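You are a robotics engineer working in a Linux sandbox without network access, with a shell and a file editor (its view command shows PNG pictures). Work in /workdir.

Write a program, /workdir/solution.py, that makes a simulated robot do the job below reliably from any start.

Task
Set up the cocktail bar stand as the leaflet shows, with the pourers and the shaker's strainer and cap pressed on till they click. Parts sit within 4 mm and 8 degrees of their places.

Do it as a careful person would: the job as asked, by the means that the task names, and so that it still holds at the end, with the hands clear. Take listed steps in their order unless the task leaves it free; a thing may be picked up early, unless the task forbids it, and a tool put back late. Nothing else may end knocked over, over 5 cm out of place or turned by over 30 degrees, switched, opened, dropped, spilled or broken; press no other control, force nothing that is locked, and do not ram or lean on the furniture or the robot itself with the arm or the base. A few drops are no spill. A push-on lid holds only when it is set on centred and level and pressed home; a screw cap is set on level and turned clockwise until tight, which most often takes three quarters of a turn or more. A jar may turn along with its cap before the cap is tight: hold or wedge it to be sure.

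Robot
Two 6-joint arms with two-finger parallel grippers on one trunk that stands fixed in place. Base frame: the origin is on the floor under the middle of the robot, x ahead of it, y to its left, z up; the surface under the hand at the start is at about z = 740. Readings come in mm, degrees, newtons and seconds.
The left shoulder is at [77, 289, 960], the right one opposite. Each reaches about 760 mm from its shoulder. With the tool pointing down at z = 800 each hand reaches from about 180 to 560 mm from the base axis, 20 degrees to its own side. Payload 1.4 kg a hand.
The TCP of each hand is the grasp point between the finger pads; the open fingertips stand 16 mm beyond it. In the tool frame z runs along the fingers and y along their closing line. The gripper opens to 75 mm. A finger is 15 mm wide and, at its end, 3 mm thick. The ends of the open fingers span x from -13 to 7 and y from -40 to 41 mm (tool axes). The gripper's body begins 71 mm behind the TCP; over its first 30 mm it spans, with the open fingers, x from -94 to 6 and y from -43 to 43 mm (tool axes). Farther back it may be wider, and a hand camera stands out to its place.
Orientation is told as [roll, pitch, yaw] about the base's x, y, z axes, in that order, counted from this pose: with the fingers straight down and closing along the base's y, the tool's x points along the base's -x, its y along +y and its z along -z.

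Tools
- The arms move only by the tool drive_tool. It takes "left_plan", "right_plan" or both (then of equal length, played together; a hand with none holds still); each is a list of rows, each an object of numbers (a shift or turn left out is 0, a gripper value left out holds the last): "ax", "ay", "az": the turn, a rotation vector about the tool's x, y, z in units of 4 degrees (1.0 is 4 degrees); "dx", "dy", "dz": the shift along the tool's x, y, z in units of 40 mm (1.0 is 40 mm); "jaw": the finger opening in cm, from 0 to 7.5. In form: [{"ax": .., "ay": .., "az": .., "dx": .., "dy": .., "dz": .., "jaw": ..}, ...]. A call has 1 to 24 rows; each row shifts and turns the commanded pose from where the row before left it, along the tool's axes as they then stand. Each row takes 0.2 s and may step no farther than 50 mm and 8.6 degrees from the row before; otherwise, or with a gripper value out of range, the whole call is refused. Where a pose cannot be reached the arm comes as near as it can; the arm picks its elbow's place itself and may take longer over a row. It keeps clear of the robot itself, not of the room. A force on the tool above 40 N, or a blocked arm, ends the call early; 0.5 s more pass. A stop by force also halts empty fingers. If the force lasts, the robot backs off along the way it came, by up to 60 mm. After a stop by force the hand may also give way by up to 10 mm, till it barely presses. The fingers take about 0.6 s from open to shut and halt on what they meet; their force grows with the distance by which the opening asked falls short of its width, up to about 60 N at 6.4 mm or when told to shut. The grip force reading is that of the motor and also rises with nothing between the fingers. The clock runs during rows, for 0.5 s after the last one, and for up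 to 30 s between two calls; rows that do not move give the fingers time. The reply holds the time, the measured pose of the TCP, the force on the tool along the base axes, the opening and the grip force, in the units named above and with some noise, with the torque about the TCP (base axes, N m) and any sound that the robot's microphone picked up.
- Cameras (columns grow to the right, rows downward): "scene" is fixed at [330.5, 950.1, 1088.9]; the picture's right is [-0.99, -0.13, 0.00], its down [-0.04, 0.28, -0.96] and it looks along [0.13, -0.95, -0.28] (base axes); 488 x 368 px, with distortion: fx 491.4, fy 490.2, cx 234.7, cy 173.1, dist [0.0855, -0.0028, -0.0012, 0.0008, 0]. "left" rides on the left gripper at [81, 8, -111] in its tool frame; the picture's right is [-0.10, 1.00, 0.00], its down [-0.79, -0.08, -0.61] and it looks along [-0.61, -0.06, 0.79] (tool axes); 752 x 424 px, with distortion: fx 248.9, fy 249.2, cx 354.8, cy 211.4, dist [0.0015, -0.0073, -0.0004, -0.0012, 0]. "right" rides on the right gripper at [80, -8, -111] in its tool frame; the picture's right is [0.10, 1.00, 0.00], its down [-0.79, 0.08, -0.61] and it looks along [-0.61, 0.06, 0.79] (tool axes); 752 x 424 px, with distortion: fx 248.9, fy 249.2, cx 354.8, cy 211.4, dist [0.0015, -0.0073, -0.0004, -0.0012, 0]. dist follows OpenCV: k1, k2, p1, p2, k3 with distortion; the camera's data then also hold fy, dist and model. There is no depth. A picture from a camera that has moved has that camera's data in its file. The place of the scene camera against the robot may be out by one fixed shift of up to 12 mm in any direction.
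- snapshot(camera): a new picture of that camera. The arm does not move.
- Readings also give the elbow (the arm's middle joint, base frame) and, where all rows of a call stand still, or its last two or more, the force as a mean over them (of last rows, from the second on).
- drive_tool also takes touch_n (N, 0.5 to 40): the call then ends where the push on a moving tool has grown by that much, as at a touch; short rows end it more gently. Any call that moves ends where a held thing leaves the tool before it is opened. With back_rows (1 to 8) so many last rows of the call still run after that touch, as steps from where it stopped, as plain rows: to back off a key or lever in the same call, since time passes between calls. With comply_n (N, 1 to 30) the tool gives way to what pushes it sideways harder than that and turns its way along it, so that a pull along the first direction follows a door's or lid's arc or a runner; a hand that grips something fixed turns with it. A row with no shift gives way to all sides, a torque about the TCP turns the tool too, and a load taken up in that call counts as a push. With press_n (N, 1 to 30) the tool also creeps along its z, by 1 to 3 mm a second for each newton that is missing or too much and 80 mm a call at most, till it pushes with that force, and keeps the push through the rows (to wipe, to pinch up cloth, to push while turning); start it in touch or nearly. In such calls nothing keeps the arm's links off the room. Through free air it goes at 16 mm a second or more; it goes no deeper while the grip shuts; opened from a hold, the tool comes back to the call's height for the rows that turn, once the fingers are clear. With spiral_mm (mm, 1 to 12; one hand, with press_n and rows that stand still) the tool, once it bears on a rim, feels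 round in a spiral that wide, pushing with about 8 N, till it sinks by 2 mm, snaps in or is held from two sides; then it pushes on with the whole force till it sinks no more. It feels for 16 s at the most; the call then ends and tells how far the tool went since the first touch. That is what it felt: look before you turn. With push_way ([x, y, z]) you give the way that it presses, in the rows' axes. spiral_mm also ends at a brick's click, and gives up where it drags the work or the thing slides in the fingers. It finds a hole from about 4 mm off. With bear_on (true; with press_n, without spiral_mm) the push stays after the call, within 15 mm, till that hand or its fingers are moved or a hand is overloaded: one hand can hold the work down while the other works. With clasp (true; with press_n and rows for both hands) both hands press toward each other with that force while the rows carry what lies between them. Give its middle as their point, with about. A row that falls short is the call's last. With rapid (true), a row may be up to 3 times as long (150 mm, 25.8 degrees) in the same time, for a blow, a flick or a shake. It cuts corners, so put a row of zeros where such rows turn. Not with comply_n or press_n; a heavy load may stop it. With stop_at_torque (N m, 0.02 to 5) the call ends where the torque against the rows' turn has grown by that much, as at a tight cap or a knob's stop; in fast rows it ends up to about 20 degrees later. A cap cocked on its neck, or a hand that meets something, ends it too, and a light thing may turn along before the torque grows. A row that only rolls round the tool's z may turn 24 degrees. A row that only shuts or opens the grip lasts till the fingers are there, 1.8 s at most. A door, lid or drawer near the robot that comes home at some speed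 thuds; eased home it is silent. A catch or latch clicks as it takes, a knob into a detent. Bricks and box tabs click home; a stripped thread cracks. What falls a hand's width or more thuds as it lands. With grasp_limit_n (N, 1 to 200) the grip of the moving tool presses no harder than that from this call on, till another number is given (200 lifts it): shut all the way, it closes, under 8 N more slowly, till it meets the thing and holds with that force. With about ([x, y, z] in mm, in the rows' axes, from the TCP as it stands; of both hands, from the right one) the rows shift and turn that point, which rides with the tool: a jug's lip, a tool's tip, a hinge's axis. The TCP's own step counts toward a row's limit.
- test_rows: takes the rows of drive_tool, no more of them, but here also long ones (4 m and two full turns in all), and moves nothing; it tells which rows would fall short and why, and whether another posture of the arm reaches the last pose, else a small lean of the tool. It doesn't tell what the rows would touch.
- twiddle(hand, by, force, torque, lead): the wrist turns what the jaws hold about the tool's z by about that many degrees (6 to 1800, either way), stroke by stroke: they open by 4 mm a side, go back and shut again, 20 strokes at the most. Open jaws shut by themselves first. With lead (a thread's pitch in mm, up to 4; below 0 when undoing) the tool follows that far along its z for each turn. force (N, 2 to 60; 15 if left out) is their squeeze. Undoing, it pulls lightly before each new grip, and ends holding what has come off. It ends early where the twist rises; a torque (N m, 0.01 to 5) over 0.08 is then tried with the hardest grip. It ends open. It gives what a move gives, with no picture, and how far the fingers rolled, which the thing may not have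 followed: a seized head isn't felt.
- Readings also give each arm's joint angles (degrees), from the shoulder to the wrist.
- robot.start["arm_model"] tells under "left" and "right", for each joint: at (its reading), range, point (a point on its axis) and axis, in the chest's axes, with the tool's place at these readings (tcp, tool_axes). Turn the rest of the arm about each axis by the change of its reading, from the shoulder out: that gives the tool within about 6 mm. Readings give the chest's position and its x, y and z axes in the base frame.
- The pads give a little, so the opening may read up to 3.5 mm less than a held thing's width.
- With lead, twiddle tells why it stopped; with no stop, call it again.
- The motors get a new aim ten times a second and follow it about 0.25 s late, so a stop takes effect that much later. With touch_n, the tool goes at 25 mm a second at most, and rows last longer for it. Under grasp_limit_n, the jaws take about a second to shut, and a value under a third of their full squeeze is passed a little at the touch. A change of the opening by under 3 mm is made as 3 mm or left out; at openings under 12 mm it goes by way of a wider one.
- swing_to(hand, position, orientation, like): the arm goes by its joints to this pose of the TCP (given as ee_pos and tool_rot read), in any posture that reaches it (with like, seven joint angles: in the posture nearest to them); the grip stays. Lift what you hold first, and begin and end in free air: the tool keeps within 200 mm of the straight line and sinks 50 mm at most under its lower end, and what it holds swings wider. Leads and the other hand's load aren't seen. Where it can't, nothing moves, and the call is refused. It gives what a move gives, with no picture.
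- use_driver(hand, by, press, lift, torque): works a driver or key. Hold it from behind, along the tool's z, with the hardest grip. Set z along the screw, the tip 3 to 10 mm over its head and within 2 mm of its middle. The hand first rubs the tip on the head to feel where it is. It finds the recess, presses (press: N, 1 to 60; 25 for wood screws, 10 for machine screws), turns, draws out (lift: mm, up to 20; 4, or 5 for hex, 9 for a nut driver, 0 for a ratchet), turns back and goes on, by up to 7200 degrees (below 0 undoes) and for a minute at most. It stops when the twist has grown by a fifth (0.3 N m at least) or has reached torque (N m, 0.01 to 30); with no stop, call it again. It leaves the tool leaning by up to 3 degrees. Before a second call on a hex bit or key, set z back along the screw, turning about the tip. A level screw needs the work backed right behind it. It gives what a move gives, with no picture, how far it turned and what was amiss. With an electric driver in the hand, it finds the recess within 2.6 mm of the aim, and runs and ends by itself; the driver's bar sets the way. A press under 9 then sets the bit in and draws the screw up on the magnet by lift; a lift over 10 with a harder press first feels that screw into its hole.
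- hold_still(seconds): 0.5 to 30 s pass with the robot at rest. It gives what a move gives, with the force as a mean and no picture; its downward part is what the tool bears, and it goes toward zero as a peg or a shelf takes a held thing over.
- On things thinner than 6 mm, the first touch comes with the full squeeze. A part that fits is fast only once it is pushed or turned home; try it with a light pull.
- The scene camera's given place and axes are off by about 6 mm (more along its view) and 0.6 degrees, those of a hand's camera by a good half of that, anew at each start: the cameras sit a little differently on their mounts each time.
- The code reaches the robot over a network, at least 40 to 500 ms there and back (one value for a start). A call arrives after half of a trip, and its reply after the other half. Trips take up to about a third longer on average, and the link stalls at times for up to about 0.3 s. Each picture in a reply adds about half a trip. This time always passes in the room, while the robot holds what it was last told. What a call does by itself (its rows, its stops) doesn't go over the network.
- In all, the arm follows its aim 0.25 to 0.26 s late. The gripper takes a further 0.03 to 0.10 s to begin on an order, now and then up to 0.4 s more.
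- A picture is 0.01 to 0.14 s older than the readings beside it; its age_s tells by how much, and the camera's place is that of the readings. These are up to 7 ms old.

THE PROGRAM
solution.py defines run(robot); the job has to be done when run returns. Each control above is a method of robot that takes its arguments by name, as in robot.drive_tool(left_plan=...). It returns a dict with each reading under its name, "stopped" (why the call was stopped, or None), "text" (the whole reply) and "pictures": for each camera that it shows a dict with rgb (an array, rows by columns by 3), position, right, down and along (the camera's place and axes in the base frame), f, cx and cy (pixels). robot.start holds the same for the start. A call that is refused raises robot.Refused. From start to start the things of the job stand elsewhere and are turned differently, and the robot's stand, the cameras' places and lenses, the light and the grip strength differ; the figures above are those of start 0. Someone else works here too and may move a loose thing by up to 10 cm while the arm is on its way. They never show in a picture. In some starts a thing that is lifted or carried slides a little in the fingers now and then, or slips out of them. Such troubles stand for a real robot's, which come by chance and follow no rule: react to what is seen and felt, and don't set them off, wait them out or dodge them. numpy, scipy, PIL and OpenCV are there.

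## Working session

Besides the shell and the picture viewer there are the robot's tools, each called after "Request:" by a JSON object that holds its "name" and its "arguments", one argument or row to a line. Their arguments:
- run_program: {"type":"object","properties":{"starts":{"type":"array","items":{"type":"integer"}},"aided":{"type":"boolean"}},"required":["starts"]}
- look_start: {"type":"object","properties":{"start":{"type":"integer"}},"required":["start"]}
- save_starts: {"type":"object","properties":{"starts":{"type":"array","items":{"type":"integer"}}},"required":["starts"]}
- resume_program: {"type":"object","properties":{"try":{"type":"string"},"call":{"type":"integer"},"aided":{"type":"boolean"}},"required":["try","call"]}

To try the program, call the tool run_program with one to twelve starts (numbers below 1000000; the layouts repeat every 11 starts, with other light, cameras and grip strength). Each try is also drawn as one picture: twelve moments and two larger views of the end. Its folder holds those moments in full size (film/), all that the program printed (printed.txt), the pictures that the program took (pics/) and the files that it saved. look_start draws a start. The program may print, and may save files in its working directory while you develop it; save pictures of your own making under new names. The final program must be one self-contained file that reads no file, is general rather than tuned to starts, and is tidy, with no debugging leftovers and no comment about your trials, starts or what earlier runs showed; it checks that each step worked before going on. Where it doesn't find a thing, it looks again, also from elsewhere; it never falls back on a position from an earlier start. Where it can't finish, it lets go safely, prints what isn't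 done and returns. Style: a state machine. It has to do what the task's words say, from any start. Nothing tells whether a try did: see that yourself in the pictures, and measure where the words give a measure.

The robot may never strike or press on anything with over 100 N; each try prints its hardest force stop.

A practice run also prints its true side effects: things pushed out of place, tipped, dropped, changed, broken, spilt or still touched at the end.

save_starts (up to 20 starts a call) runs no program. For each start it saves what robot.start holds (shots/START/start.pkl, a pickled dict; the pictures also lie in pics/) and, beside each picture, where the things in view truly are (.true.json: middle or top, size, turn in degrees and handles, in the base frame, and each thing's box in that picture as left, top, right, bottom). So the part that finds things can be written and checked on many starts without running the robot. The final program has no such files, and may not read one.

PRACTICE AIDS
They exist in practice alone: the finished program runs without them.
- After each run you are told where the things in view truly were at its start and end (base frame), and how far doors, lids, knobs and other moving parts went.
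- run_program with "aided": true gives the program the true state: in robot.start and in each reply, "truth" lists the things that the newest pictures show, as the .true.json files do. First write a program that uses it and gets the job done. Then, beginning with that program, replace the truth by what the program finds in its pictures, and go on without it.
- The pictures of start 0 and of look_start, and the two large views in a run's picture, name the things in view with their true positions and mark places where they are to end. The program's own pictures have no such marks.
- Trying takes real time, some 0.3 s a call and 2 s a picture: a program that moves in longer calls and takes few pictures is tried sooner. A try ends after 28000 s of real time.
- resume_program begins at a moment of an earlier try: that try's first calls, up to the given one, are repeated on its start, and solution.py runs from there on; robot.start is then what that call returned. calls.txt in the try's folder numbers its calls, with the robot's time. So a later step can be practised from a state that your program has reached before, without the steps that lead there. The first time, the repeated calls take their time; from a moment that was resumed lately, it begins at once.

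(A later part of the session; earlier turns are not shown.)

```bash
cd /workdir; cat dev/src/e_*.py dev/src/f_*.py
```

```text
# ---------------------------------------------------------------- finding the parts

CELL = 3


def view_weight(view, points):
    return view.shows(points) * np.minimum(300 / norm(points - view.eye), 1.3) ** 2


def floor_grid(area):
    """Points over ((x0, x1), (y0, y1)); x grows with the column and y with the row."""
    return np.mgrid[area[0][0]:area[0][1]:CELL, area[1][0]:area[1][1]:CELL, 0:1][..., 0].T.astype(np.float32)


def overhead(views, grid, wanted):
    """Maps of the grid, averaged over the views. `wanted` holds (level, colour); without colour it is the edges."""
    totals, weights = dict.fromkeys(wanted, 0.), {level: .3 for level, _ in wanted}
    for view in views:
        for level in weights:
            points = grid + np.float32(level * UP)
            pixels, weight = view.project(points), np.float32(view_weight(view, points))[..., None]
            weights[level] = weights[level] + weight
            for colour in {colour for at, colour in wanted if at == level}:
                image = sample(view.likeness(colour), pixels) if colour else edge_field(sample(view.contrast(), pixels))
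                totals[level, colour] = totals[level, colour] + weight * image
        view.cache.clear()
    return {key: total / weights[key[0]] for key, total in totals.items()}


def match_outline(field, points, ways):
    """How well level edges, given about their origin, fit an overhead edge map at each cell."""
    reach = int(np.abs(points[:, :2]).max() / CELL) + 2
    kernel = np.zeros((2 * reach + 1, 2 * reach + 1, 2), np.float32)
    column, row = (points[:, :2] / CELL).round().astype(int).T + reach
    np.add.at(kernel, (row, column), -doubled(ways) / len(points))
    return sum(cv2.filter2D(cv2.GaussianBlur(field[..., k], (0, 0), .6), -1, kernel[..., k]) for k in (0, 1))


def best_cell(grid, score_at, settings):
    """The x, y and setting with the highest score."""
    scores = np.array([score_at(setting) for setting in settings])
    k, row, column = np.unravel_index(scores.argmax(), scores.shape)
    return *grid[row, column, :2], settings[k]


def find_rack(views, stand):
    rack = Board(RACK_SIZE, RACK_HOLES)
    grid, level = floor_grid(((250, 800), (-700, 700))), TABLE + rack.thickness
    maps = overhead(views, grid, [(level, None), (level, 'pine')])
    pine = cv2.blur(maps[level, 'pine'], (25, 25)) * (stand.distance(grid + level * UP) > 35)
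    points, ways = rack.edges(UP)
    rack.put(*best_cell(grid, lambda yaw: pine ** .5 * match_outline(maps[level, None], points @ turn(-yaw * UP),
                                                                     ways @ turn(-yaw * UP)), np.radians(np.arange(-60, 61, 1.5))))
    return rack


def find_leaflet(views, stand):
    """The leaflet leans back behind the stand; its foot is where the table ends and paper begins."""
    grid = floor_grid(((stand.origin[0] + 50, 1000), (-700, 700)))
    paper = overhead(views, grid, [(TABLE, 'paper')])[TABLE, 'paper']
    patch = floor_grid(((-240, 241), (-240, 241)))

    def score_at(yaw):
        back, left = np.moveaxis(patch @ turn(yaw * UP), -1, 0)[:2]
        inside = (back > 0) & (np.abs(left) < LEAFLET_SIZE[1] / 2)
        return cv2.filter2D(paper, -1, np.float32((2. * inside - 1) * (np.abs(back) < 20) * (np.abs(left) < 235)))

    x, y, yaw = best_cell(grid, score_at, np.radians(np.arange(-30, 31, 2)))
    leaflet = Board(LEAFLET_SIZE, {})
    leaflet.axes = turn(yaw * UP) @ turn([0, LEAFLET_LEAN - np.pi / 2, 0])
    leaflet.origin = [x, y, TABLE] + leaflet.axes[:, 0] * leaflet.half[0]
    return leaflet


def find_bystanders(views, stand):
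    """The low round things near the table's two ends, each as a drum that covers it."""
    drums = []
    for side in (-1, 1):
        grid = floor_grid(((300, 800), sorted(stand.origin[1] + side * np.array([380, 680]))))
        edges = overhead(views, grid, [(TABLE + 18, None)])[TABLE + 18, None]
        out = heading(np.linspace(0, 2 * np.pi, 160, endpoint=False))
        x, y, radius = best_cell(grid, lambda radius: match_outline(edges, radius * out, np.cross(UP, out)), np.arange(44, 66, 2))
        drums.append(Body(Shape([(0, radius + 3), (30, radius + 3)]), [x, y, TABLE]))
    return drums


def likely_spots(views, searches, area, solids):
    """For each (kind, lying) the places where the views agree on its colour and on its rim."""
    grid = floor_grid(area)
    levels = {(kind, lying): [round(z / 2) * 2 for z in (kind.lying(0, 0, 0) if lying else kind.standing(0, 0)).at(kind.heights)[:, 2]]
              for kind, lying in searches}
    wanted = [(level, kind.colour) for kind, lying in searches for level in levels[kind, lying]]
    maps = overhead(views, grid, wanted + [(levels[kind, lying][-1], None) for kind, lying in searches if kind.rim and not lying])
    spots = {}
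    for kind, lying in searches:
        colour = np.mean([maps[level, kind.colour] for level in levels[kind, lying]], axis=0)
        score = cv2.GaussianBlur(colour, (0, 0), .3 + kind.shape.radius / 10)
        if kind.rim and not lying:
            out = heading(np.linspace(0, 2 * np.pi, 90, endpoint=False))
            score = (.3 + score) * match_outline(maps[levels[kind, lying][-1], None], kind.rim * out, np.cross(UP, out))
        else:
            score = score - .8 * cv2.GaussianBlur(colour, (0, 0), 3 + kind.shape.radius / 2)
        for solid in solids:
            score *= solid.distance(grid + (levels[kind, lying][0] if kind.floor > TABLE else TABLE + 12) * UP) > 5
        peaks = (score == cv2.dilate(score, np.ones((9, 9)))) & (score > .02)
        spots[kind, lying] = grid[peaks][np.argsort(-score[peaks])[:5 + 2 * kind.count], :2]
    return spots


def find_parts(views, searches, area, solids):
    """Candidates (score, kind, body), best first, from colour and outline in several views."""
    trials = []
    for (kind, lying), spots in likely_spots(views, searches, area, solids).items():
        for x, y in spots:
            if lying:
                bodies = [kind.lying(x, y, yaw) for yaw in np.radians(np.arange(0, 360, 15))]
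                trials += [(kind, body.moved(np.eye(3), (body.middle - body.at(np.mean(kind.heights))) * [1, 1, 0], 0))
                           for body in bodies]
            else:
                trials.append((kind, kind.standing(x, y)))
    if not trials:
        return []
    shifts = np.mgrid[-8:8.1:2, -8:8.1:2, 0:1].reshape(3, -1).T
    closeness = np.array([view_weight(view, np.array([body.at(np.max(kind.heights)) for kind, body in trials]))
                          for view in views])
    closeness *= closeness >= np.sort(closeness, axis=0)[-min(6, len(views))]
    totals, weights = np.zeros((len(trials), len(shifts))), np.full(len(trials), .4)
    for view, close in zip(views, closeness):
        for k in np.flatnonzero(close):
            kind, body = trials[k]
            points, ways = body.edges(view.eye)
            seen = view.shows(points) & (points[:, 2] > TABLE + 25 * (kind.floor > TABLE and body.axis[2] > .5) - 5)
            if seen.sum() > 10:
                weight = close[k] * seen.mean()
                pixels = view.project(points[seen]) + (view.project(body.middle + shifts) - view.project(body.middle))[:, None]
                outline = dot(sample(view.edge_field(1.5), pixels), doubled(view.normals(points[seen], ways[seen]))).mean(1)
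                colour = sample(view.likeness(kind.colour), view.project(body.at(kind.heights) + shifts[:, None])).mean((1, 2))
                totals[k] += weight * outline.clip(0) * (.3 + colour)
                weights[k] += weight
        view.cache.clear()
    scores = totals / weights[:, None]
    return sorted(((score.max(), kind, body.moved(np.eye(3), shifts[score.argmax()], 0))
                   for score, (kind, body) in zip(scores, trials)), key=lambda found: -found[0])


def find_label(views, bottle, colour, solids):
    """The bottle, facing the way in which its glass is covered by the label."""
    angles = np.radians(np.arange(0, 360, 2))
    out = heading(angles) @ bottle.axes.T
    points = bottle.at([25, 28, 36, 49])[:, None] + bottle.shape.radius * out
    votes, weights = 0., .05
    for view in views:
        weight = view_weight(view, points) * (dot(out, unit(view.eye - points)) - .2).clip(0) ** 2
        weight[weight > 0] *= ~hidden_by(solids, view.eye, points[weight > 0])
        light = sample(view.rgb, view.project(points)) / view.wood
        hue = (light @ HUES)[..., 1:] / (light.mean(-1, keepdims=True) + .1)
        glass, paper = np.array(COLOURS[colour][:2]), np.array(COLOURS['label'][:2])
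        votes += (weight * np.tanh(6 * (.4 - (hue - paper) @ (glass - paper) / norm(glass - paper) ** 2))).sum(0)
        weights += weight.sum(0)
    cover = np.tanh((LABEL_REACH - np.abs(wrap(angles[:, None] - angles))) / .05)
    score = cover @ (votes / weights) + .02 * np.cos(angles[:, None] - angles) @ (1 / (1 + weights))
    return Body(bottle.shape, bottle.foot, bottle.axis, out[score.argmax()])


def fit_body(view, body, spread, pivot, hidden, blurs=(3, 2, 1.2)):
    """Fit a part's outline in one view. Gives the body, what the view tells of its pose, and the share found."""
    def edges(rotation, shift):
        points, ways = body.moved(rotation, shift, pivot).edges(view.eye)
        good = view.shows(points)
        good[good] = ~hidden(points[good])
        return points[good], ways[good]

    twist, information, found = fit_edges(view, edges, pivot, spread, blurs)
    return body.twisted(twist, pivot), information, found


def spread_along(axes, turns, shifts):
    """A covariance of turn and shift, from their sizes along the columns of `axes`."""
    both = np.kron(np.eye(2), axes)
    return both @ np.diag(np.r_[turns, shifts] ** 2) @ both.T


# ---------------------------------------------------------------- driving an arm

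class Trouble(Exception):
    """A step went wrong in a way that a fresh look and a new try may mend."""


class Arm:
    """One arm, driven by its joints: `aim` is what the motors are told, `read` is where they have got to."""

    STIFFNESS = np.array([80., 80., 80., 10., 10., 10.])
    SLIP = np.radians([.08, .15, .2, .15, .1, .1])

    def __init__(self, robot, side, calibration):
        self.robot, self.side, self.calibration = robot, side, calibration
        self.take(robot.start)
        self.aim, self.clicks = self.read, 0
        # Each joint trails its aim by a bias, plus its friction in the way it last moved. Both are learnt.
        self.trail = np.radians([(0, .3), (-.3, 1.3), (-.2, .5), (0, .7), (0, .7), (0, .5)])
        self.trail_doubt = np.radians([.1, .4, .25, .25, .2, .2])[:, None, None] ** 2 * np.eye(2)

    def take(self, reply):
        self.reply = reply
        self.read = inverse(self.side, np.array(reply[f'{self.side}_ee_pos']), read_axes(reply[f'{self.side}_tool_rot']))
        self.opening = reply[f'{self.side}_width']

    def tool(self, read):
        return self.calibration.tool(self.side, self.calibration.flexed(self.side, read))

    def joints_for(self, tcp, axes):
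        return self.calibration.joints_for(self.side, tcp, axes)

    @property
    def pose(self):
        return self.calibration.tool(self.side, self.calibration.flexed(self.side, self.read, self.aim - self.read))

    def look(self):
        picture = self.robot.snapshot(camera=self.side)['pictures'][self.side]
        place, axes = self.calibration.told_mount[self.side]
        axes = picture_axes(picture) @ axes.T
        self.read = inverse(self.side, np.array(picture['position']) - axes @ place, axes)
        view = View(picture, self.side, self.calibration.flexed(self.side, self.read, self.aim - self.read), self.opening)
        self.calibration.pose_view(view)
        view.mask_hand(*self.calibration.mount[self.side])
        view.learn_wood()
        return view

    def rest(self):
        """Make the present reading the aim, which also makes the aim known after a call that ended early."""
        tcp, axes, _ = forward(self.side, self.read)
        self.aim = self.read
        self.take(self.robot.swing_to(hand=self.side, position=tcp.tolist(), like=self.reply[f'{self.side}_joint angles'],
                                      orientation=Rotation.from_matrix(axes @ FINGERS_DOWN).as_euler('xyz', True).tolist()))

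    def paced(self, path, step):
        """The path cut into rows of at most `step` mm, and of as much turn as suits that."""
        tcp, axes, _ = forward(self.side, path)
        lengths = np.maximum(norm(np.diff(tcp, axis=0)), 330 * norm(turn_of(axes[:-1].transpose(0, 2, 1) @ axes[1:])))
        along = np.r_[0, np.cumsum(lengths + 1e-6)]
        marks = np.linspace(0, along[-1], int(along[-1] / step) + 2)[1:]
        return np.column_stack([np.interp(marks, along, joint) for joint in path.T])

    def drive(self, aims, jaw=None, **options):
        """Play one row for each aim."""
        aims = np.vstack([self.paced(np.array(pair), 44) for pair in zip([self.aim, *aims], aims)])
        tcp, axes, _ = forward(self.side, np.vstack([self.aim, aims]))
        back = axes[:-1].transpose(0, 2, 1)
        steps = np.c_[apply(back, np.diff(tcp, axis=0)) / 40, np.degrees(turn_of(back @ axes[1:])) / 4]
        rows = [dict(zip(('dx', 'dy', 'dz', 'ax', 'ay', 'az'), step)) for step in steps.tolist()]
        if jaw is not None:
            rows[0]['jaw'] = float(np.clip(jaw, 0, 75)) / 10
        for first in range(0, len(rows), 24):
            self.take(self.robot.drive_tool(**{f'{self.side}_plan': rows[first:first + 24]}, **options))
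            self.clicks += 'click' in self.reply['text']
            why = self.reply['stopped'] or next((key for key in self.reply if 'reach' in key), None)
            if why:
                self.rest()
                raise Trouble(f'the {self.side} arm stopped: {why}')
        self.aim = aims[-1]

    def relax(self):
        """Stop pushing on whatever the tool touches."""
        self.drive([self.read + self.trail[:, 0]])

    def place_of(self, point):
        tcp, axes = self.pose
        return tcp + axes @ point

    def set_jaw(self, opening, **options):
        self.drive([self.aim], opening, **options)

    def with_friction(self, path):
        """The aims that make the joints follow `path`, and the way in which each joint moved last."""
        bias, friction = self.trail.T
        way, aims = np.clip((self.aim - self.read - bias) / friction, -1, 1), []
        for before, now in zip([self.read, *path], path):
            way = np.clip(way + (now - before) / .002, -1, 1)
            aims.append(now + bias + way * friction)
        return aims, way

    def learn_friction(self, way, moved):
        for k in np.flatnonzero(moved & (np.abs(way) == 1)):
            row, doubt = np.array([1., way[k]]), self.trail_doubt[k] + np.diag([.001, .0005]) ** 2
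            gain = doubt @ row / (row @ doubt @ row + .005 ** 2)
            self.trail[k] += gain * np.clip(self.aim[k] - self.read[k] - row @ self.trail[k], -.012, .012)
            self.trail_doubt[k] = doubt - np.outer(gain, row @ doubt)
        self.trail[:, 1] = self.trail[:, 1].clip(.003, .045)

    def follow(self, corners, step, jaw=None, free=True):
        """Go by the joints through the corners, easing into each. `free` says that nothing will be touched."""
        path, before = [], self.read
        for start, end in zip([self.read, *corners], corners):
            rows = self.paced(start + np.linspace(0, 1, 20)[:, None] * (end - start), step)
            path += [*rows[:-1], end + .25 * (np.vstack([start, rows])[-2] - end), end]
        self.trace(np.array(path), jaw, free)

    def loading(self, force, point):
        """How far the aims must lie beyond the joints for `point` of the tool to push with `force`."""
        return force @ self.jacobian(point)[:3] / 1000 / self.STIFFNESS

    def trace(self, path, jaw=None, free=True, load=0.):
        if not joint_room(path).min() > -1:
            raise Trouble(f'a move is out of the {self.side} arm\'s reach')
        aims, way = self.with_friction(path)
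        aims = np.array(aims) + load
        before = np.vstack([self.read, path])[max(len(path) - 4, 0)]
        self.drive(aims, jaw)
        if free:
            self.learn_friction(way, way * (self.read - before) > .01)

    def line(self, tcp, axes, step, pivot=np.zeros(3)):
        """Readings along a straight move of `pivot`, a point in the tool's frame."""
        start, start_axes = self.tool(self.read)
        rotation = turn_of(axes @ start_axes.T)
        first, last = start + start_axes @ pivot, tcp + axes @ pivot
        share = np.linspace(0, 1, int(max(norm(last - first), 200 * norm(rotation)) / step) + 2)[1:, None]
        axes = turn(share * rotation) @ start_axes
        return self.joints_for(first + share * (last - first) - axes @ pivot, axes)

    def slide(self, tcp, axes, step=8, jaw=None, free=True, pivot=np.zeros(3)):
        self.trace(self.line(tcp, axes, step, pivot), jaw, free)

    def lift(self, height, step=8):
        tcp, axes = self.tool(self.read)
        self.slide(tcp + height * UP, axes, step, free=False)

    def jacobian(self, point):
        """How a point of the tool shifts (mm) and the tool turns with each joint."""
        tcp, axes, _ = forward(self.side, self.read + 1e-5 * np.eye(7, 6))
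        place = tcp + axes @ point
        return np.c_[place[:6] - place[6], turn_of(axes[:6] @ axes[6].T)].T / 1e-5

    def settle(self, tcp, axes, point=np.zeros(3), within=(1., 1., 2., .03, .03, .03), tries=8):
        """Nudge the joints until `point` of the tool is where this pose has it. Gives what is left, in tolerances."""
        for count in range(tries + 1):
            now, now_axes = self.pose
            error = np.r_[tcp + axes @ point - now - now_axes @ point, turn_of(axes @ now_axes.T)] / within
            if norm(error) < 1 or count == tries:
                return norm(error)
            slope = self.jacobian(point) / np.array(within)[:, None]
            # Few joints should move, since each one that does may slip too far.
            choices = []
            for moving in np.mgrid[(slice(2),) * 6].reshape(6, -1).T[1:]:
                used = slope * moving
                change = np.linalg.solve(used.T @ used + np.eye(6) / .03 ** 2, used.T @ error)
                choices.append((norm(error - used @ change) ** 2 + ((used * self.SLIP) ** 2).sum(), change))
            change = min(choices, key=lambda choice: choice[0])[1]
            bias, friction = self.trail.T
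            way, lag = np.sign(change), self.aim - self.read - bias
            self.drive([self.read + bias + np.where(way, way * np.maximum(way * lag, .85 * friction) + .8 * change, .8 * lag)])
```

```bash
cd /workdir; cat dev/src/g_*.py dev/src/h_*.py dev/src/i_*.py
```

```text
# ---------------------------------------------------------------- keeping clear

# The robot's own body, with the margin that the robot keeps from it.
PLATFORM = Board((400, 862, 92), {}).put(-28, 0, 0, floor=777)
ARM_POSTS = [Body(Shape([(0, 65), (170, 65)]), arm_base(side) - 105 * UP) for side in SIGN]
FAR = 40.


def clearance(solids, side, joints, tcp, axes, balls):
    """For each pose, the least distance (up to FAR) from the hand's balls to the solids, and to the table."""
    links = forward(side, joints)[2][:, 1:]
    centres = np.concatenate([tcp[:, None] + balls[:, :3] @ axes.transpose(0, 2, 1), links], 1)
    radii = np.r_[balls[:, 3], 48, 42]
    gaps = np.full(len(tcp), FAR)
    for solid in solids:
        pose, ball = np.nonzero(((centres - solid.middle) ** 2).sum(-1) < (solid.reach + FAR + radii) ** 2)
        np.minimum.at(gaps, pose, solid.distance(centres[pose, ball]) - radii[ball])
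    return gaps, (centres[..., 2] - radii).min(1) - TABLE


def find_path(arm, goal, solids, balls, held=None):
    """Corners of a joint path that keeps clear, with a margin that grows away from its ends."""
    ends = np.array([arm.read, goal])
    end_tcp, end_axes = arm.tool(ends)
    end_gaps, end_heights = clearance(solids, arm.side, ends, end_tcp, end_axes, balls)

    def cost(paths):
        share = np.linspace(0, 1, 36 // (paths.shape[1] - 1) + 1)[1:, None]
        joints = (paths[:, :-1, None] * (1 - share) + paths[:, 1:, None] * share).reshape(-1, 6)
        tcp, axes = arm.tool(joints)
        gaps, heights = clearance(solids, arm.side, joints, tcp, axes, balls)
        away = tcp[:, None] - end_tcp
        short = ((end_gaps - 1 + .25 * norm(away)).min(1).clip(None, 30) - gaps).clip(0)
        # Away from its ends a path also clears a part that may have been moved since it was seen.
        short += .4 * ((end_heights - 2 + .8 * norm(away[..., :2])).min(1).clip(None, 115) - heights).clip(0)
        if held is not None:
            short += 100 * ((end_axes @ held.axis)[:, 2].min() - .1 - (axes @ held.axis)[:, 2]).clip(0)
        short = short.reshape(len(paths), -1)
        return short.max(1) + short.mean(1), norm(np.diff(paths, axis=1) * [1, 1, 1, .5, .5, .3]).sum(1)

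    best, (least, _) = ends, cost(ends[None])
    least = least[0]
    mean, spread = np.array([[0, 0, 60., 0]] * 2), np.array([[40, 40, 50, .15]] * 2)
    for _ in range(6):
        if least < 1:
            break
        offsets = mean + spread * RNG.normal(size=(50, 2, 4))
        axes = turn((offsets[..., 3:] * end_axes[:, :, 1]).reshape(-1, 3)).reshape(-1, 2, 3, 3) @ end_axes
        corners = arm.joints_for(end_tcp + offsets[..., :3], axes)
        good = joint_room(corners).min(1) > 2
        if not good.any():
            mean, spread = .7 * mean, 1.2 * spread
            continue
        paths = np.array([[ends[0], *pair, ends[1]] for pair in corners[good]])
        short, length = cost(paths)
        order = np.argsort(short + length)
        if short[order[0]] < least:
            best, least = paths[order[0]], short[order[0]]
        mean = offsets[good][order[:5]].mean(0)
    if least > 15:
        raise Trouble(f'no clear way for the {arm.side} arm')
    return best[1:]


# ---------------------------------------------------------------- choosing how to hold a part

SPINS = turn(np.radians(np.arange(0, 360, 10))[:, None] * UP)


class Grip:
    """A way to hold a part: the part in the tool's frame, its width between the pads, and a penalty."""

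    def __init__(self, held, width, penalty, spare=9.):
        self.held, self.width, self.penalty = held, width, penalty
        self.opening = min(width + 2 * spare, 75)
        self.balls = hand_balls(self.opening)

    def holding(self, held):
        """The same grip, with the part as it has come to sit in it."""
        return Grip(held, self.width, 0., (self.opening - self.width) / 2)

    def poses(self, body, spins=SPINS):
        """The tool's poses that hold `body` so, for each spin about the body's axis."""
        axes = body.axes @ spins @ self.held.axes.T
        return body.foot - axes @ self.held.foot, axes


def side_grip(shape, height, lean, penalty, pad=(-3., 0., 7.), spare=9.):
    """The pads on the part's sides at `height`, the fingers leaning by `lean` degrees from its axis."""
    down = np.array([np.sin(np.radians(lean)), 0, np.cos(np.radians(lean))])
    width = 2 * shape.radius_at(height + np.arange(-8, 9)).max()
    return Grip(Body(shape, pad + height * down, -down, np.cross([0, 1, 0], down)), width, penalty, spare)


def end_grip(shape, sign, penalty):
    """The pads on the two ends of a short part."""
    axis = np.array([0., sign, 0.])
    return Grip(Body(shape, [0, 0, 10.5] - axis * shape.length / 2, axis, (1, 0, 0)), shape.length, penalty)


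class Spot:
    """Where a part is or may be put: its body there, how far it must rise to be free, and what takes it up."""

    def __init__(self, body, rise, hole=None, base=None):
        self.body, self.rise, self.hole, self.base = body, rise, hole, base


def hover_height(spot, grip, axes):
    """How far the open hand must rise from its grip to be above the part."""
    top = (spot.body.at([0, spot.body.shape.length])[:, 2] + spot.body.shape.radius * norm(spot.body.axis[:2])).max()
    return np.maximum(top - (spot.body.foot - axes @ grip.held.foot)[..., 2] + 28, 30)


def awkwardness(arm, tcp, axes, rise, balls, solids):
    """For each tool pose, how awkward it is to come down to it from `rise` higher; infinite where the arm can't."""
    tcp, axes = tcp + np.array([0, .35, 1])[:, None, None] * rise * UP, np.array([axes] * 3)
    joints = arm.joints_for(tcp, axes)
    room = joint_room(joints).min(0)
    good = (room > 2) & (axes[0, :, 2, 2] < -.15)
    costs = np.full(len(good), np.inf)
    if good.any():
        gap, height = clearance(solids, arm.side, joints[:, good].reshape(-1, 6), tcp[:, good].reshape(-1, 3),
                                axes[:, good].reshape(-1, 3, 3), balls)
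        gap, height = gap.reshape(3, -1).min(0), height.reshape(3, -1).min(0)
        posture = (joints[0, good, 4] / 1.) ** 2 + (joints[0, good, 5] / 1.8) ** 2 + 30 * axes[0, good, 2, 1] ** 2
        tightness = 14 / gap.clip(2) + 4 * (2 - gap).clip(0) + 2 * (2 - height).clip(0) + 6 * (-height).clip(0)
        costs[good] = np.where((gap > -4) & (height > -2.5), 12 / room[good] + tightness + posture, np.inf)
    return costs


def stance_costs(arm, grip, spot, solids):
    """For each spin, the cost of taking or leaving a part at a spot."""
    tcp, axes = grip.poses(spot.body)
    rise = np.maximum(hover_height(spot, grip, axes), spot.rise)[:, None]
    return awkwardness(arm, tcp, axes, rise, grip.balls, solids) + grip.penalty / 2


def fingertip_grips(arm, body, solids):
    """A grip at any slant on the collar of a lying pourer, for fetching it out of a tight corner."""
    collar, balls = body.at(17.5), hand_balls(37)

    def costs(axes, depth):
        skew = np.degrees(np.arcsin(np.abs(axes[..., 1] @ body.axis).clip(0, 1)))
        penalty = 3 + (skew / 14) ** 2 + (depth - 10.5) ** 2 / 2 + 1000 * (skew > 50)
        return awkwardness(arm, collar - depth[:, None] * axes[..., 2], axes, 40, balls, solids) + penalty, penalty, skew

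    axes = turn(RNG.normal(0, .3, (6000, 1)) * heading(RNG.uniform(0, 7, 6000))) @ tool_axes(
        np.arctan2(*(collar - arm_base(arm.side))[1::-1]) + RNG.uniform(-2.2, 2.2, 6000), RNG.uniform(-.3, .9, 6000))
    depth = RNG.uniform(10.5, 13, 6000)
    for spread in (.08, .04, .02):
        best = np.argsort(costs(axes, depth)[0])[:8]
        axes = np.vstack([axes[best], turn(RNG.normal(0, spread, (400, 3))) @ np.repeat(axes[best], 50, axis=0)])
        depth = np.r_[depth[best], np.repeat(depth[best], 50) + RNG.normal(0, .4, 400)].clip(10, 13)
    cost, penalty, skew = costs(axes, depth)
    return [Grip(body.seen_from(collar - depth[k] * axes[k, :, 2], axes[k]), 20 + .15 * skew[k], 2 * penalty[k], 8.5 - .075 * skew[k])
            for k in np.argsort(cost)[:1] if cost[k] < 1000]


class Route:
    """The cheapest chain of picks and puts that gets a part to its seat, by way of spare spots if need be."""

    STEP = 8.

    def __init__(self, arms, grips, spots, solids, labelled):
        """The first spot is the seat. A labelled part must face the same way as the seat's body does."""
        self.ways = [(arm, grip) for arm in arms for grip in grips]
        self.spots, self.solids = spots, solids
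        costs = np.array([self.table(spot) for spot in spots])
        turns = np.arange(len(SPINS))
        self.plus, self.minus = (turns[:, None] + turns) % len(turns), (turns[:, None] - turns) % len(turns)
        # to_go[spot, k]: the cost from a part at that spot with its front at spin k; in_hand[way, k] likewise.
        self.to_go = np.full((len(spots), len(turns)), np.inf)
        self.to_go[0, :1 if labelled else None] = 0
        for _ in range(4):
            self.in_hand = (costs[:, :, None] + self.to_go[:, None, self.plus]).min((0, 3))
            self.to_go[1:] = self.STEP + (costs[1:, :, None] + self.in_hand[:, self.minus]).min((1, 3))

    def table(self, spot):
        return np.array([stance_costs(arm, grip, spot, self.solids) for arm, grip in self.ways])

    def first_pick(self, spot, noise=0.):
        """Cost, arm, grip and spin for taking the part where it is."""
        costs = self.table(spot) + self.in_hand[:, self.minus[0]]
        way, spin = np.unravel_index((costs + noise * RNG.random(costs.shape)).argmin(), costs.shape)
        return costs[way, spin], *self.ways[way], SPINS[spin]

    def next_put(self, arm, grip):
        """Cost, spot and spin for a part that is held by `grip`, whose front is the part's."""
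        costs = np.array([stance_costs(arm, grip, spot, self.solids) for spot in self.spots]) + self.to_go
        spot, spin = np.unravel_index(costs.argmin(), costs.shape)
        return costs[spot, spin], self.spots[spot], SPINS[spin]


# ---------------------------------------------------------------- what the robot knows of the table

# Tool poses of the left arm (x, y, z, yaw, lean), high above all parts; the right arm's are their mirror images.
PARK = (230, 540, 990, 20, 10)
FIRST_LOOKS = [(420, 520, 960, -20, 12), (560, 230, 965, -25, 25), (440, 300, 950, -75, 0), (440, 120, 960, -10, 12),
               (400, 40, 960, 45, 20), (270, 60, 970, -20, 0), (330, 200, 990, -20, 35), (280, 300, 950, -60, -10)]
OPEN_HAND = hand_balls(75)


def own_pose(side, x, y, z, yaw, lean):
    return np.array([x, SIGN[side] * y, z], float), tool_axes(SIGN[side] * np.radians(yaw), np.radians(lean))


class Part:
    """A part that has been found. `seat` names the step whose place it has taken."""

    def __init__(self, kind, body):
        self.kind, self.body, self.seat, self.clicked = kind, body, None, False


class World:
    def __init__(self, robot):
        self.stand = Board(STAND_SIZE, STAND_HOLES, STAND_RINGS)
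        self.calibration = Calibration(robot.start, self.stand)
        self.arms = [Arm(robot, side, self.calibration) for side in SIGN]
        self.fixtures, self.parts, self.lenses = [], [], {}
        self.rack = self.leaflet = self.active = self.area = None

    def solids(self, but=None):
        return self.fixtures + [part.body for part in self.parts if part is not but]

    def seated(self, name):
        return next((part for part in self.parts if part.seat == name), None)

    def obstacles(self, but=None):
        return self.solids(but) + [PLATFORM] + ARM_POSTS

    def use(self, arm):
        """Only one arm is over the table at a time."""
        if self.active not in (None, arm):
            self.travel(self.active, *own_pose(self.active.side, *PARK), jaw=75)
        self.active = arm

    def travel(self, arm, tcp, axes, part=None, held=None, jaw=None):
        """Go to a pose by a clear way. `held` is `part` in the tool's frame."""
        self.use(arm)
        balls = hand_balls(max(arm.opening, jaw or 0))
        if held is not None:
            balls = np.vstack([balls, held.balls()])
        arm.follow(find_path(arm, arm.joints_for(tcp, axes), self.obstacles(part), balls, held), 40 if held is None else 24, jaw)

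    # ------------------------------------------------------------ looking

    def fit_stand(self, view, but=None, held=None):
        """How the stand, with the parts that are seated on it, lies in a view."""
        riders = [part.body for part in self.parts if part.seat and part is not but]
        others = [solid for solid in self.solids(but)[1:] if solid not in riders]
        if held is not None:
            others.append(held.carried(*self.calibration.tool(view.side, view.joints)))
        return self.calibration.fit_stand(view, riders, others)

    def viewpoints(self, targets, count, earlier=(), distances=(190, 280), arms=None, sides=None):
        """Arms and tool poses that together show the target points best, given the earlier views."""
        choices = []
        for arm in arms or self.arms:
            aim = targets[RNG.integers(len(targets), size=1500)]
            yaw = np.arctan2(*(aim - arm_base(arm.side)).T[1::-1]) + RNG.uniform(-1.9, 1.9, len(aim))
            axes = tool_axes(yaw, RNG.uniform(-.2, .8, len(aim)))
            eye = aim - RNG.uniform(*distances, (len(aim), 1)) * (axes @ unit(np.array([-.27, 0, 1])))
            place, mount = self.calibration.mount[arm.side]
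            tcp = eye - axes @ place
            joints = arm.joints_for(tcp, axes)
            good = np.flatnonzero((joint_room(joints) > 4) & (sides is None or sides(eye)))[:200]
            good = good[np.minimum(*clearance(self.obstacles(), arm.side, joints[good], tcp[good], axes[good], OPEN_HAND)) > 30]
            good = good[~hidden_by(self.solids(), eye[good], aim[good] + 32 * unit(eye - aim)[good])]
            for k in good:
                lens = self.lenses[arm.side]
                lens.eye, lens.axes = eye[k], axes[k] @ mount
                choices.append((arm, tcp[k], axes[k], eye[k], view_weight(lens, targets)))
        if not choices:
            return []
        eyes, weights = np.array([choice[3] for choice in choices]), np.array([choice[4] for choice in choices])
        cover = sum((view_weight(view, targets) for view in earlier), np.full(len(targets), .5))
        worth, chosen = np.array([1 + .2 * (choice[0] is self.active) for choice in choices]), []
        for _ in range(count):
            best = (worth * (1 / cover - 1 / (cover + weights)).sum(1)).argmax()
            chosen.append(choices[best][:3])
            cover = cover + weights[best]
            worth *= np.minimum(norm(eyes - eyes[best]) / 120, 1)
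        return sorted(chosen, key=lambda choice: (choice[0] is not self.active, choice[0].side, choice[1][1] * -SIGN[choice[0].side]))

    def look_at(self, targets, count, **options):
        views = []
        for arm, tcp, axes in self.viewpoints(targets, count, **options):
            self.travel(arm, tcp, axes, jaw=75)
            views.append(arm.look())
        return views

    def calibrate(self, views):
        """Learn from each view that shows the stand, beginning with those that show it best."""
        def shown(view):
            points = self.stand.edges(view.eye)[0]
            return (view.shows(points) / norm(points - view.eye)).sum()

        rest = sorted(views, key=shown, reverse=True)
        for _ in range(2):
            for view in list(rest):
                self.calibration.pose_view(view)
                twist, information, found = self.fit_stand(view)
                if found > .4:
                    self.calibration.add(view, twist, information)
                    self.calibration.update(3 if len(self.calibration.sightings[view.side]) < 3 else 1)
                    rest.remove(view)
                view.cache.clear()
        self.calibration.update()
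        for view in views:
            self.calibration.pose_view(view)

    def survey(self):
        """Learn the arms' errors, and find the stand, the rack, the leaflet and the parts."""
        views = []
        self.use(self.arms[1])
        for arm in self.arms:
            arm.rest()
        for arm in self.arms:
            for pose in FIRST_LOOKS:
                self.travel(arm, *own_pose(arm.side, *pose), jaw=75)
                views.append(arm.look())
            self.calibration.fit_mount(views[-len(FIRST_LOOKS):])
            for view in views[-len(FIRST_LOOKS):]:
                view.mask_hand(*self.calibration.mount[arm.side])
                self.calibration.pose_view(view)
            self.lenses[arm.side] = copy.copy(views[-1])
        self.calibration.guess_stand(views)
        self.calibrate(views)
        if min(map(len, self.calibration.sightings.values())) < 3:
            raise Trouble('the stand was not found')
        self.rack, self.leaflet = find_rack(views, self.stand), find_leaflet(views, self.stand)
        self.fixtures = [self.stand, self.rack, self.leaflet, *find_bystanders(views, self.stand)]
        self.area = (170, 800), tuple(self.stand.origin[1] + np.array([-620, 620]))
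        cells = self.free_cells(self.area, 24)
        more = self.look_at(cells, 14, earlier=views, distances=(260, 330), sides=lambda eye: eye[:, 2] > 1000)
        self.calibrate(more)
        self.find(KINDS.values(), views + more, self.area)
        return views + more

    def free_cells(self, area, step):
        """Points just over the table in front of the leaflet."""
        cells = np.mgrid[slice(*area[0], step), slice(*area[1], step), TABLE + 15:TABLE + 16].reshape(3, -1).T
        reach = np.min([norm(cells - arm_base(side)) for side in SIGN], axis=0)
        return cells[(reach < 740) & (self.leaflet.local(cells)[:, 2] > 10 - 200 * (np.abs(self.leaflet.local(cells)[:, 1]) > 220))]

    def missing(self, kind):
        return kind.count - sum(part.kind is kind for part in self.parts)

    def find(self, kinds, views, area, fallen=False, share=.5):
        """Add the parts of these kinds that the views show, as long as some are missing."""
        searches = [(kind, lying) for kind in kinds for lying in (False, True) if fallen or lying == kind.lies]
        for score, kind, body in sorted(find_parts(views, searches, area, self.fixtures), key=lambda found: -found[0] / found[1].sure):
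            balls = body.balls()[:, :3]
            free = all(solid.distance(balls[balls[:, 2] > TABLE + 26 * (kind.floor > TABLE)]).min(initial=9) > 0
                       for solid in self.solids())
            behind = self.leaflet.local(body.foot)[2] < 0 and abs(self.leaflet.local(body.foot)[1]) < 220
            if self.missing(kind) and score > share * kind.sure and free and not behind:
                if kind.shape.labelled:
                    body = find_label(views, body, kind.colour, self.solids())
                self.parts.append(Part(kind, body))
                self.parts[-1].score = score  #dbg
```

```bash
cd /workdir; cat dev/src/j_*.py dev/src/k_*.py dev/src/l_*.py
```

```text
# ---------------------------------------------------------------- picking up

def side_grips(shape, height, leans, best=15, **options):
    return [side_grip(shape, height, lean, min(((lean - best) / 22) ** 2, 4), **options) for lean in leans]


LOW_PAD = (-1., 0., 10.)
LEANS = (-20, -10, 0, 10, 20, 30, 40, 47)
GRIPS = {BOTTLE: side_grips(BOTTLE, 42, LEANS),
         JAR: side_grips(JAR, 42, LEANS),
         TIN: side_grips(TIN, 84, (*LEANS, 53)),
         JIGGER: side_grips(JIGGER, 46, LEANS),
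         STRAINER: side_grips(STRAINER, 40, LEANS, pad=LOW_PAD),
         CAP: side_grips(CAP, 14, LEANS, pad=LOW_PAD),
         MUDDLER: side_grips(MUDDLER, 129, LEANS),
         STIRRER: side_grips(STIRRER, 140.5, LEANS),
         PICK: side_grips(PICK, 80, LEANS, spare=7),
         POURER: side_grips(POURER, 17.5, (62, 70, 78), best=66, pad=(-3., 0., 10.), spare=8)
         + side_grips(POURER, 17.5, (90, 105, 120, 135), best=100, pad=LOW_PAD, spare=8)
         + side_grips(POURER, 17.5, (-90, -75, -60, -45), best=-80, pad=LOW_PAD, spare=8)
         + [end_grip(POURER, sign, 8) for sign in (1, -1)]}
PRESSING_GRIPS = {POURER: side_grips(POURER, 19, LEANS[2:-1], pad=LOW_PAD), STRAINER: GRIPS[STRAINER][2:-1], CAP: GRIPS[CAP][2:-1]}
PADS = np.array([-3., 0., 7.])


def refit_loose(world, part, view, loose=1.):
    """Where a resting part is in a close view, and how well its outline was found there."""
    body, solids = part.body, world.solids(part)
    standing = body.axis[2] > .7
    tilt = .03 if standing and body.shape.profile[0, 1] < 6 else .004 if standing else .02
    spread = spread_along(np.eye(3), [tilt, tilt, .15], [4 * loose, 4 * loose, .7])
    pivot = body.at(np.max(part.kind.heights))
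    body, _, found = fit_body(view, body, spread, pivot, lambda points: hidden_by(solids, view.eye, points), (4, 3, 2, 1.2))
    return body, found


def refit_held(arm, held, view, loose=1.):
    """Where a part sits in the hand, in the tool's frame."""
    view = view.like(view.rgb)
    view.eye, view.axes = arm.calibration.mount[arm.side]
    spread = spread_along(np.eye(3), loose * np.array([.01, .03 if held.shape.radius > 9 else .005, .02]), loose * np.array([1.5, .5, 1.5]))
    held, _, found = fit_body(view, held, spread, PADS, lambda points: behind_hand(view.opening, view.eye, points), (3, 2, 1.2))
    return held, found


def nearest_pose(grip, body, axes, step=1e-6):
    """Of the poses that hold `body` by this grip, in spins of `step`, the one that is turned least from `axes`."""
    spin = body.axes.T @ axes @ grip.held.axes
    return grip.poses(body, turn(round(np.arctan2(spin[1, 0] - spin[0, 1], spin[0, 0] + spin[1, 1]) / step) * step * UP))


def find_place(world, part, spot, held, view):
    """The body that the held part will be at its spot, where this view shows that."""
    body = spot.body
    if spot.hole or spot.base:
        twist, _, found = world.fit_stand(view, part, held)
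        say('    stand', body.twisted(twist, world.stand.origin).foot - body.foot, round(found, 2))  #dbg
        twist = twist * (found > .3)
        body = body.moved(shift=body.twisted(twist, world.stand.origin).foot - body.foot)
    if spot.base:
        base = spot.base.body.moved(shift=body.foot - spot.body.foot)
        others = [held.carried(*world.calibration.tool(view.side, view.joints))]
        others += [solid for solid in world.solids(part) if solid is not spot.base.body]
        top = base.at(base.shape.length)
        seen, _, found = fit_body(view, base, spread_along(np.eye(3), [.005] * 3, [1.2, 1.2, .5]), top,
                                  lambda points: hidden_by(others, view.eye, points), (2, 1.2))
        say('    base', seen.at(base.shape.length) - top, round(found, 2))  #dbg
        keep(view, 'base_' + part.kind.name, body=seen)  #dbg
        body = body.moved(shift=(seen.at(base.shape.length) - top) * (found > .2))
    return body


def entry_path(arm, held, axes, mouth, entry, way):
    """Readings and pushes that lower a foot's leading edge past a rim, draw it against the wall and right it."""
    high = 3 + held.shape.profile[0, 1] * np.sin(entry.tilt)
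    rows = np.cumsum([0, 3, 2, 5, 5, 2] if entry.tilt else [0, 2, 1, 1, 1, 1])
    keys = [(-entry.short, high, entry.tilt, 0), (-entry.short, 0, entry.tilt, 0), (-entry.short, -1, entry.tilt, 1),
            (entry.drag, -2, entry.tilt, 1), (entry.drag, -4, 0, 1), (0, -6, 0, 1)]
    ahead, height, tilt, push = (np.interp(np.arange(rows[-1] + 1), rows, key)[:, None] for key in np.array(keys).T)
    axes = turn(tilt * np.cross(UP, way)) @ axes
    return mouth + ahead * way + height * UP - axes @ held.foot, axes, entry.push * push


# ---------------------------------------------------------------- the job

class Entry:
    """How a foot goes past a rim: tilted, set down `short` of the middle, pushed lightly and drawn on by `drag`."""

    def __init__(self, tilt, short, drag, push):
        self.tilt, self.short, self.drag, self.push = np.radians(tilt), short, drag, push


WELL, COVER, CORK, PIN = Entry(8, 3, 8, 4), Entry(8, -3, -8, 3), Entry(0, 0, 0, 1), Entry(0, 0, 0, 0)


class Step:
    """One part to seat: in a hole of the stand, or on the part of an earlier step. `depth` is how far it sinks."""

    def __init__(self, name, kind, entry, depth, base=None, squeeze=200):
        self.name, self.kind, self.entry, self.depth, self.base, self.squeeze = name, KINDS[kind], entry, depth, base, squeeze


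STEPS = [*(Step(colour, colour, WELL, 14) for colour in ('orange', 'green', 'red')),
         *(Step(f'{colour} pourer', 'pourer', CORK, 12, colour) for colour in ('orange', 'green', 'red')),
         Step('tin', 'tin', WELL, 14), Step('strainer', 'strainer', COVER, 10, 'tin'), Step('cap', 'cap', COVER, 12, 'strainer'),
         Step('jigger', 'jigger', WELL, 10), Step('jar', 'jar', WELL, 14),
         Step('stirrer', 'stirrer', PIN, 20), Step('muddler', 'muddler', WELL, 20),
         *(Step(hole, 'pick', PIN, 20) for hole in PICK_HOLES)]


def hole_spot(world, hole, step):
    return Spot(Body(step.kind.shape, world.stand.hole(hole) - step.depth * UP, UP, -world.stand.axes[:, 0]), step.depth + 12, hole)


def seat_of(world, step):
    if step.base is None:
        return hole_spot(world, step.name, step)
    base = world.seated(step.base)
    return Spot(Body(step.kind.shape, base.body.at(base.body.shape.length - step.depth)), step.depth + 12, base=base)


def present_spot(part):
    return Spot(part.body, 32 if part.body.axis[2] > .7 and part.body.foot[2] > TABLE + 2 else 15)


def spare_spots(world, step, part):
    """Places where a part can wait for a new grip: bare table near the arms, or the other pick holes."""
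    if step.kind.shape is PICK:
        return [hole_spot(world, hole, step) for hole in PICK_HOLES if hole != step.name and not world.seated(hole)]
    x, y, _ = world.stand.origin
    cells = world.free_cells(((max(x - 250, 240), 480), (y - 480, y + 480)), 20)
    room = np.min([solid.distance(cells) for solid in world.solids(part)], axis=0) - step.kind.shape.radius
    reach = np.array([norm((cells - arm_base(side))[:, :2]) for side in SIGN])
    spots = []
    for off in (np.abs(reach[0] - 330), np.abs(reach[1] - 330), reach.max(0) - 330):
        worth = np.minimum(room, 90) - .4 * off - 1000 * (room < 30)
        for _ in range(2):
            x, y, _ = cells[worth.argmax()]
            worth -= 100 * (norm(cells[:, :2] - [x, y]) < 90)
            if step.kind.floor == TABLE and not step.kind.lies:
                spots.append(Spot(step.kind.standing(x, y), 15))
            if part.body.axis[2] < .7:
                spots += [Spot(step.kind.lying(x, y, yaw), 15) for yaw in np.radians(np.arange(0, 360, 30))]
    return [spot for spot in spots if min(solid.distance(spot.body.balls()[:, :3]).min() for solid in world.solids(part)) > 15]


class Job:
    """The state machine. Each state is a method that does one thing, checks it, and names the next state."""

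    def __init__(self, robot):
        self.world = World(robot)
        self.steps = list(STEPS)
        self.step = self.part = self.route = self.arm = self.grip = self.spot = self.axes = self.place = None
        self.attempts = 0

    def survey(self):
        self.world.survey()
        return self.choose

    def is_done(self, step):
        part = self.world.seated(step.name)
        return part is not None and (part.clicked or step.base is None)

    def choose(self):
        world = self.world
        self.step = step = next((step for step in self.steps if not self.is_done(step)), None)
        if step is None:
            return None
        self.part = world.seated(step.name)
        if self.part:
            return self.regrip
        return self.plan

    def plan(self):
        world, step, shape = self.world, self.step, self.step.kind.shape
        seat, plans = seat_of(world, step), []
        for part in world.parts:
            if part.kind is step.kind and not part.seat:
                route = Route(world.arms, GRIPS[shape], [seat], world.obstacles(part), shape.labelled)
                plans.append((*route.first_pick(present_spot(part)), route, part))
        for *_, part in sorted(plans, key=lambda plan: plan[0]):
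            if min(plan[0] for plan in plans) > 14:
                solids, grips = world.obstacles(part), list(GRIPS[shape])
                if step.kind.lies:
                    grips += [grip for arm in world.arms for grip in fingertip_grips(arm, part.body, solids)]
                route = Route(world.arms, grips, [seat, *spare_spots(world, step, part)], solids, shape.labelled)
                plans.append((*route.first_pick(present_spot(part)), route, part))
        cost, self.arm, self.grip, spin, self.route, self.part = min(plans, key=lambda plan: plan[0])
        say(step.name, 'cost', round(cost, 1), self.arm.side, 'axis', self.grip.held.axis, 'at', self.part.body.middle)  #dbg
        if not np.isfinite(cost):
            raise Trouble('no way to bring the part to its seat')
        self.axes = self.grip.poses(self.part.body, spin)[1]
        return self.take

    def regrip(self):
        world, part = self.world, self.part
        route = Route(world.arms, PRESSING_GRIPS[part.kind.shape], [seat_of(world, self.step)], world.obstacles(part), False)
        cost, self.arm, self.grip, spin = route.first_pick(Spot(part.body, 0))
        say('  regrip cost', round(cost, 1), self.arm.side, 'axis', self.grip.held.axis)  #dbg
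        self.axes = self.grip.poses(part.body, spin)[1]
        return self.take

    def take(self):
        world, arm, part, grip = self.world, self.arm, self.part, self.grip
        spot = present_spot(part)
        hover = hover_height(spot, grip, self.axes)
        tcp, axes = nearest_pose(grip, part.body, self.axes)
        world.travel(arm, tcp + hover * UP, axes, jaw=grip.opening)
        view = arm.look()
        body, found = refit_loose(world, part, view)
        say('  refit', body.middle - part.body.middle, ang(body.axes @ part.body.axes.T), round(found, 2), truth(part.kind, body))  #dbg
        keep(view, 'pre_' + part.kind.name, body=body, was=part.body)  #dbg
        part.body = body
        tcp, axes = nearest_pose(grip, body, axes)
        arm.slide(tcp + (hover - 12) * UP, axes, 4)
        arm.slide(tcp + 2 * UP, axes, 6, free=False)
        arm.settle(tcp, axes, PADS, (1.2, 1.2, 1.5, .025, .025, .04), 4)
        say('  at grip', *perr(arm, tcp, axes, PADS))  #dbg
        arm.set_jaw(0, grasp_limit_n=self.step.squeeze)
        say('  closed', arm.opening, grip.width)  #dbg
        if abs(arm.opening - grip.width) > 6:
            raise Trouble('the fingers did not close on the part')
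        held = body.seen_from(*arm.pose)
        self.grip = grip.holding(held.moved(shift=[0, -held.at((PADS - held.foot) @ held.axis)[1] * (abs(held.axis[1]) < .9), 0]))
        if part.seat:
            return self.press
        arm.lift(spot.rise + 5, 5)
        self.look_in_hand('held')
        return self.carry

    def look_in_hand(self, tag):
        view = self.arm.look()
        held, found = refit_held(self.arm, self.grip.held, view)
        say('  ', tag, held.foot - self.grip.held.foot, ang(held.axes @ self.grip.held.axes.T), round(found, 2), truth(self.part.kind, held.carried(*self.arm.pose)))  #dbg
        keep(view, tag + '_' + self.part.kind.name, held=held, was=self.grip.held, mount=self.arm.calibration.mount[self.arm.side])  #dbg
        self.grip = self.grip.holding(held)
        return view

    def carry(self):
        world, arm = self.world, self.arm
        cost, self.spot, spin = self.route.next_put(arm, self.grip)
        say('  put cost', round(cost, 1), self.spot.hole, self.spot.body.foot)  #dbg
        if not np.isfinite(cost):
            raise Trouble('no spot for the part in this grip')
        tcp, self.axes = self.grip.poses(self.spot.body, spin)
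        world.travel(arm, tcp + self.spot.rise * UP, self.axes, self.part, self.grip.held)
        self.attempts = 0
        return self.insert if self.spot.hole or self.spot.base else self.set_down

    def sight_place(self, tag):
        view = self.look_in_hand(tag)
        self.place = find_place(self.world, self.part, self.spot, self.grip.held, view)
        self.axes = nearest_pose(self.grip, self.place, self.axes, 2 * np.pi if self.place.shape.labelled else 1e-6)[1]

    def insert(self):
        arm, step = self.arm, self.step
        self.attempts += 1
        if self.attempts > 5:
            raise Trouble('the part does not go in')
        self.sight_place('over')
        held, mouth = self.grip.held, self.place.at(step.depth)
        way = unit(self.axes[:, 0] * [1, 1, 0])
        paths = [entry_path(arm, held, self.axes, mouth, step.entry, sign * way) for sign in (1, -1)]
        tcp, axes, pushes = max(paths, key=lambda path: min(joint_room(arm.joints_for(*path[:2])).min(), 8))
        arm.slide(tcp[0], axes[0], 4, pivot=held.foot)
        arm.settle(tcp[0], axes[0], held.foot, (1., 1., 2., .03, .03, .05) if step.entry.tilt else (.7, .7, 1.5, .04, .04, .08), 3 if step.entry.tilt else 8)
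        say('  start', *perr(arm, tcp[0], axes[0], held.foot))  #dbg
        arm.trace(arm.joints_for(tcp[1:], axes[1:]), free=False, load=pushes[1:] * arm.loading(-UP, held.foot))
        self.sight_place('try')
        foot = arm.place_of(self.grip.held.foot) - self.place.at(step.depth)
        say('  end', foot, 'clicks', arm.clicks, arm.reply[arm.side + '_contact_force'])  #dbg
        if foot[2] < -3.5:
            return self.lower
        arm.relax()
        arm.lift(10 - foot[2], 4)
        return self.insert

    def lower(self):
        arm, held = self.arm, self.grip.held
        tcp = self.place.foot - self.axes @ held.foot
        arm.trace(arm.line(tcp - 4 * UP, self.axes, 3, held.foot), free=False, load=arm.loading(-self.step.entry.push * UP, held.foot))
        self.sight_place('down')
        say('  down', arm.place_of(self.grip.held.foot) - self.place.at(self.step.depth), arm.reply[arm.side + '_contact_force'])  #dbg
        if self.spot is self.route.spots[0]:
            self.part.seat = self.step.name
        self.part.body = self.spot.body
        return self.press if self.spot.base and self.grip.held.axis[2] < -.7 else self.release

    def press(self):
        arm, clicks = self.arm, self.arm.clicks
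        point = self.grip.held.foot
        start, load = arm.read, arm.loading(-UP, point)
        for force in (6, 12, 18, 24, 30):
            arm.drive([arm.read + arm.trail[:, 0] + share * force * load for share in (.9, 1, 1)])
            say('  press', force, arm.place_of(point) - self.part.body.foot, arm.reply[arm.side + '_contact_force'], arm.clicks)  #dbg
            if arm.clicks > clicks:
                break
        self.part.clicked = True
        return self.release

    def set_down(self):
        arm = self.arm
        self.look_in_hand('over')
        tcp, axes = nearest_pose(self.grip, self.spot.body, self.axes)
        arm.slide(tcp + 4 * UP, axes, 4)
        arm.slide(tcp - 2 * UP, axes, 2, free=False)
        self.part.body = self.grip.held.carried(*arm.pose)
        say('  set down', self.part.body.foot - self.spot.body.foot, self.part.body.axis)  #dbg
        return self.release

    def release(self):
        arm, part = self.arm, self.part
        arm.relax()
        arm.set_jaw(self.grip.opening)
        arm.lift(hover_height(Spot(part.body, 0), self.grip, arm.pose[1]), 6)
        view = arm.look()
        body, found = refit_loose(self.world, part, view, .5)
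        say('  left', body.foot - part.body.foot, ang(body.axes @ part.body.axes.T), round(found, 2), truth(part.kind, body))  #dbg
        keep(view, 'left_' + part.kind.name, body=body, was=part.body)  #dbg
        if not part.seat:
            part.body = body
        return self.choose
```

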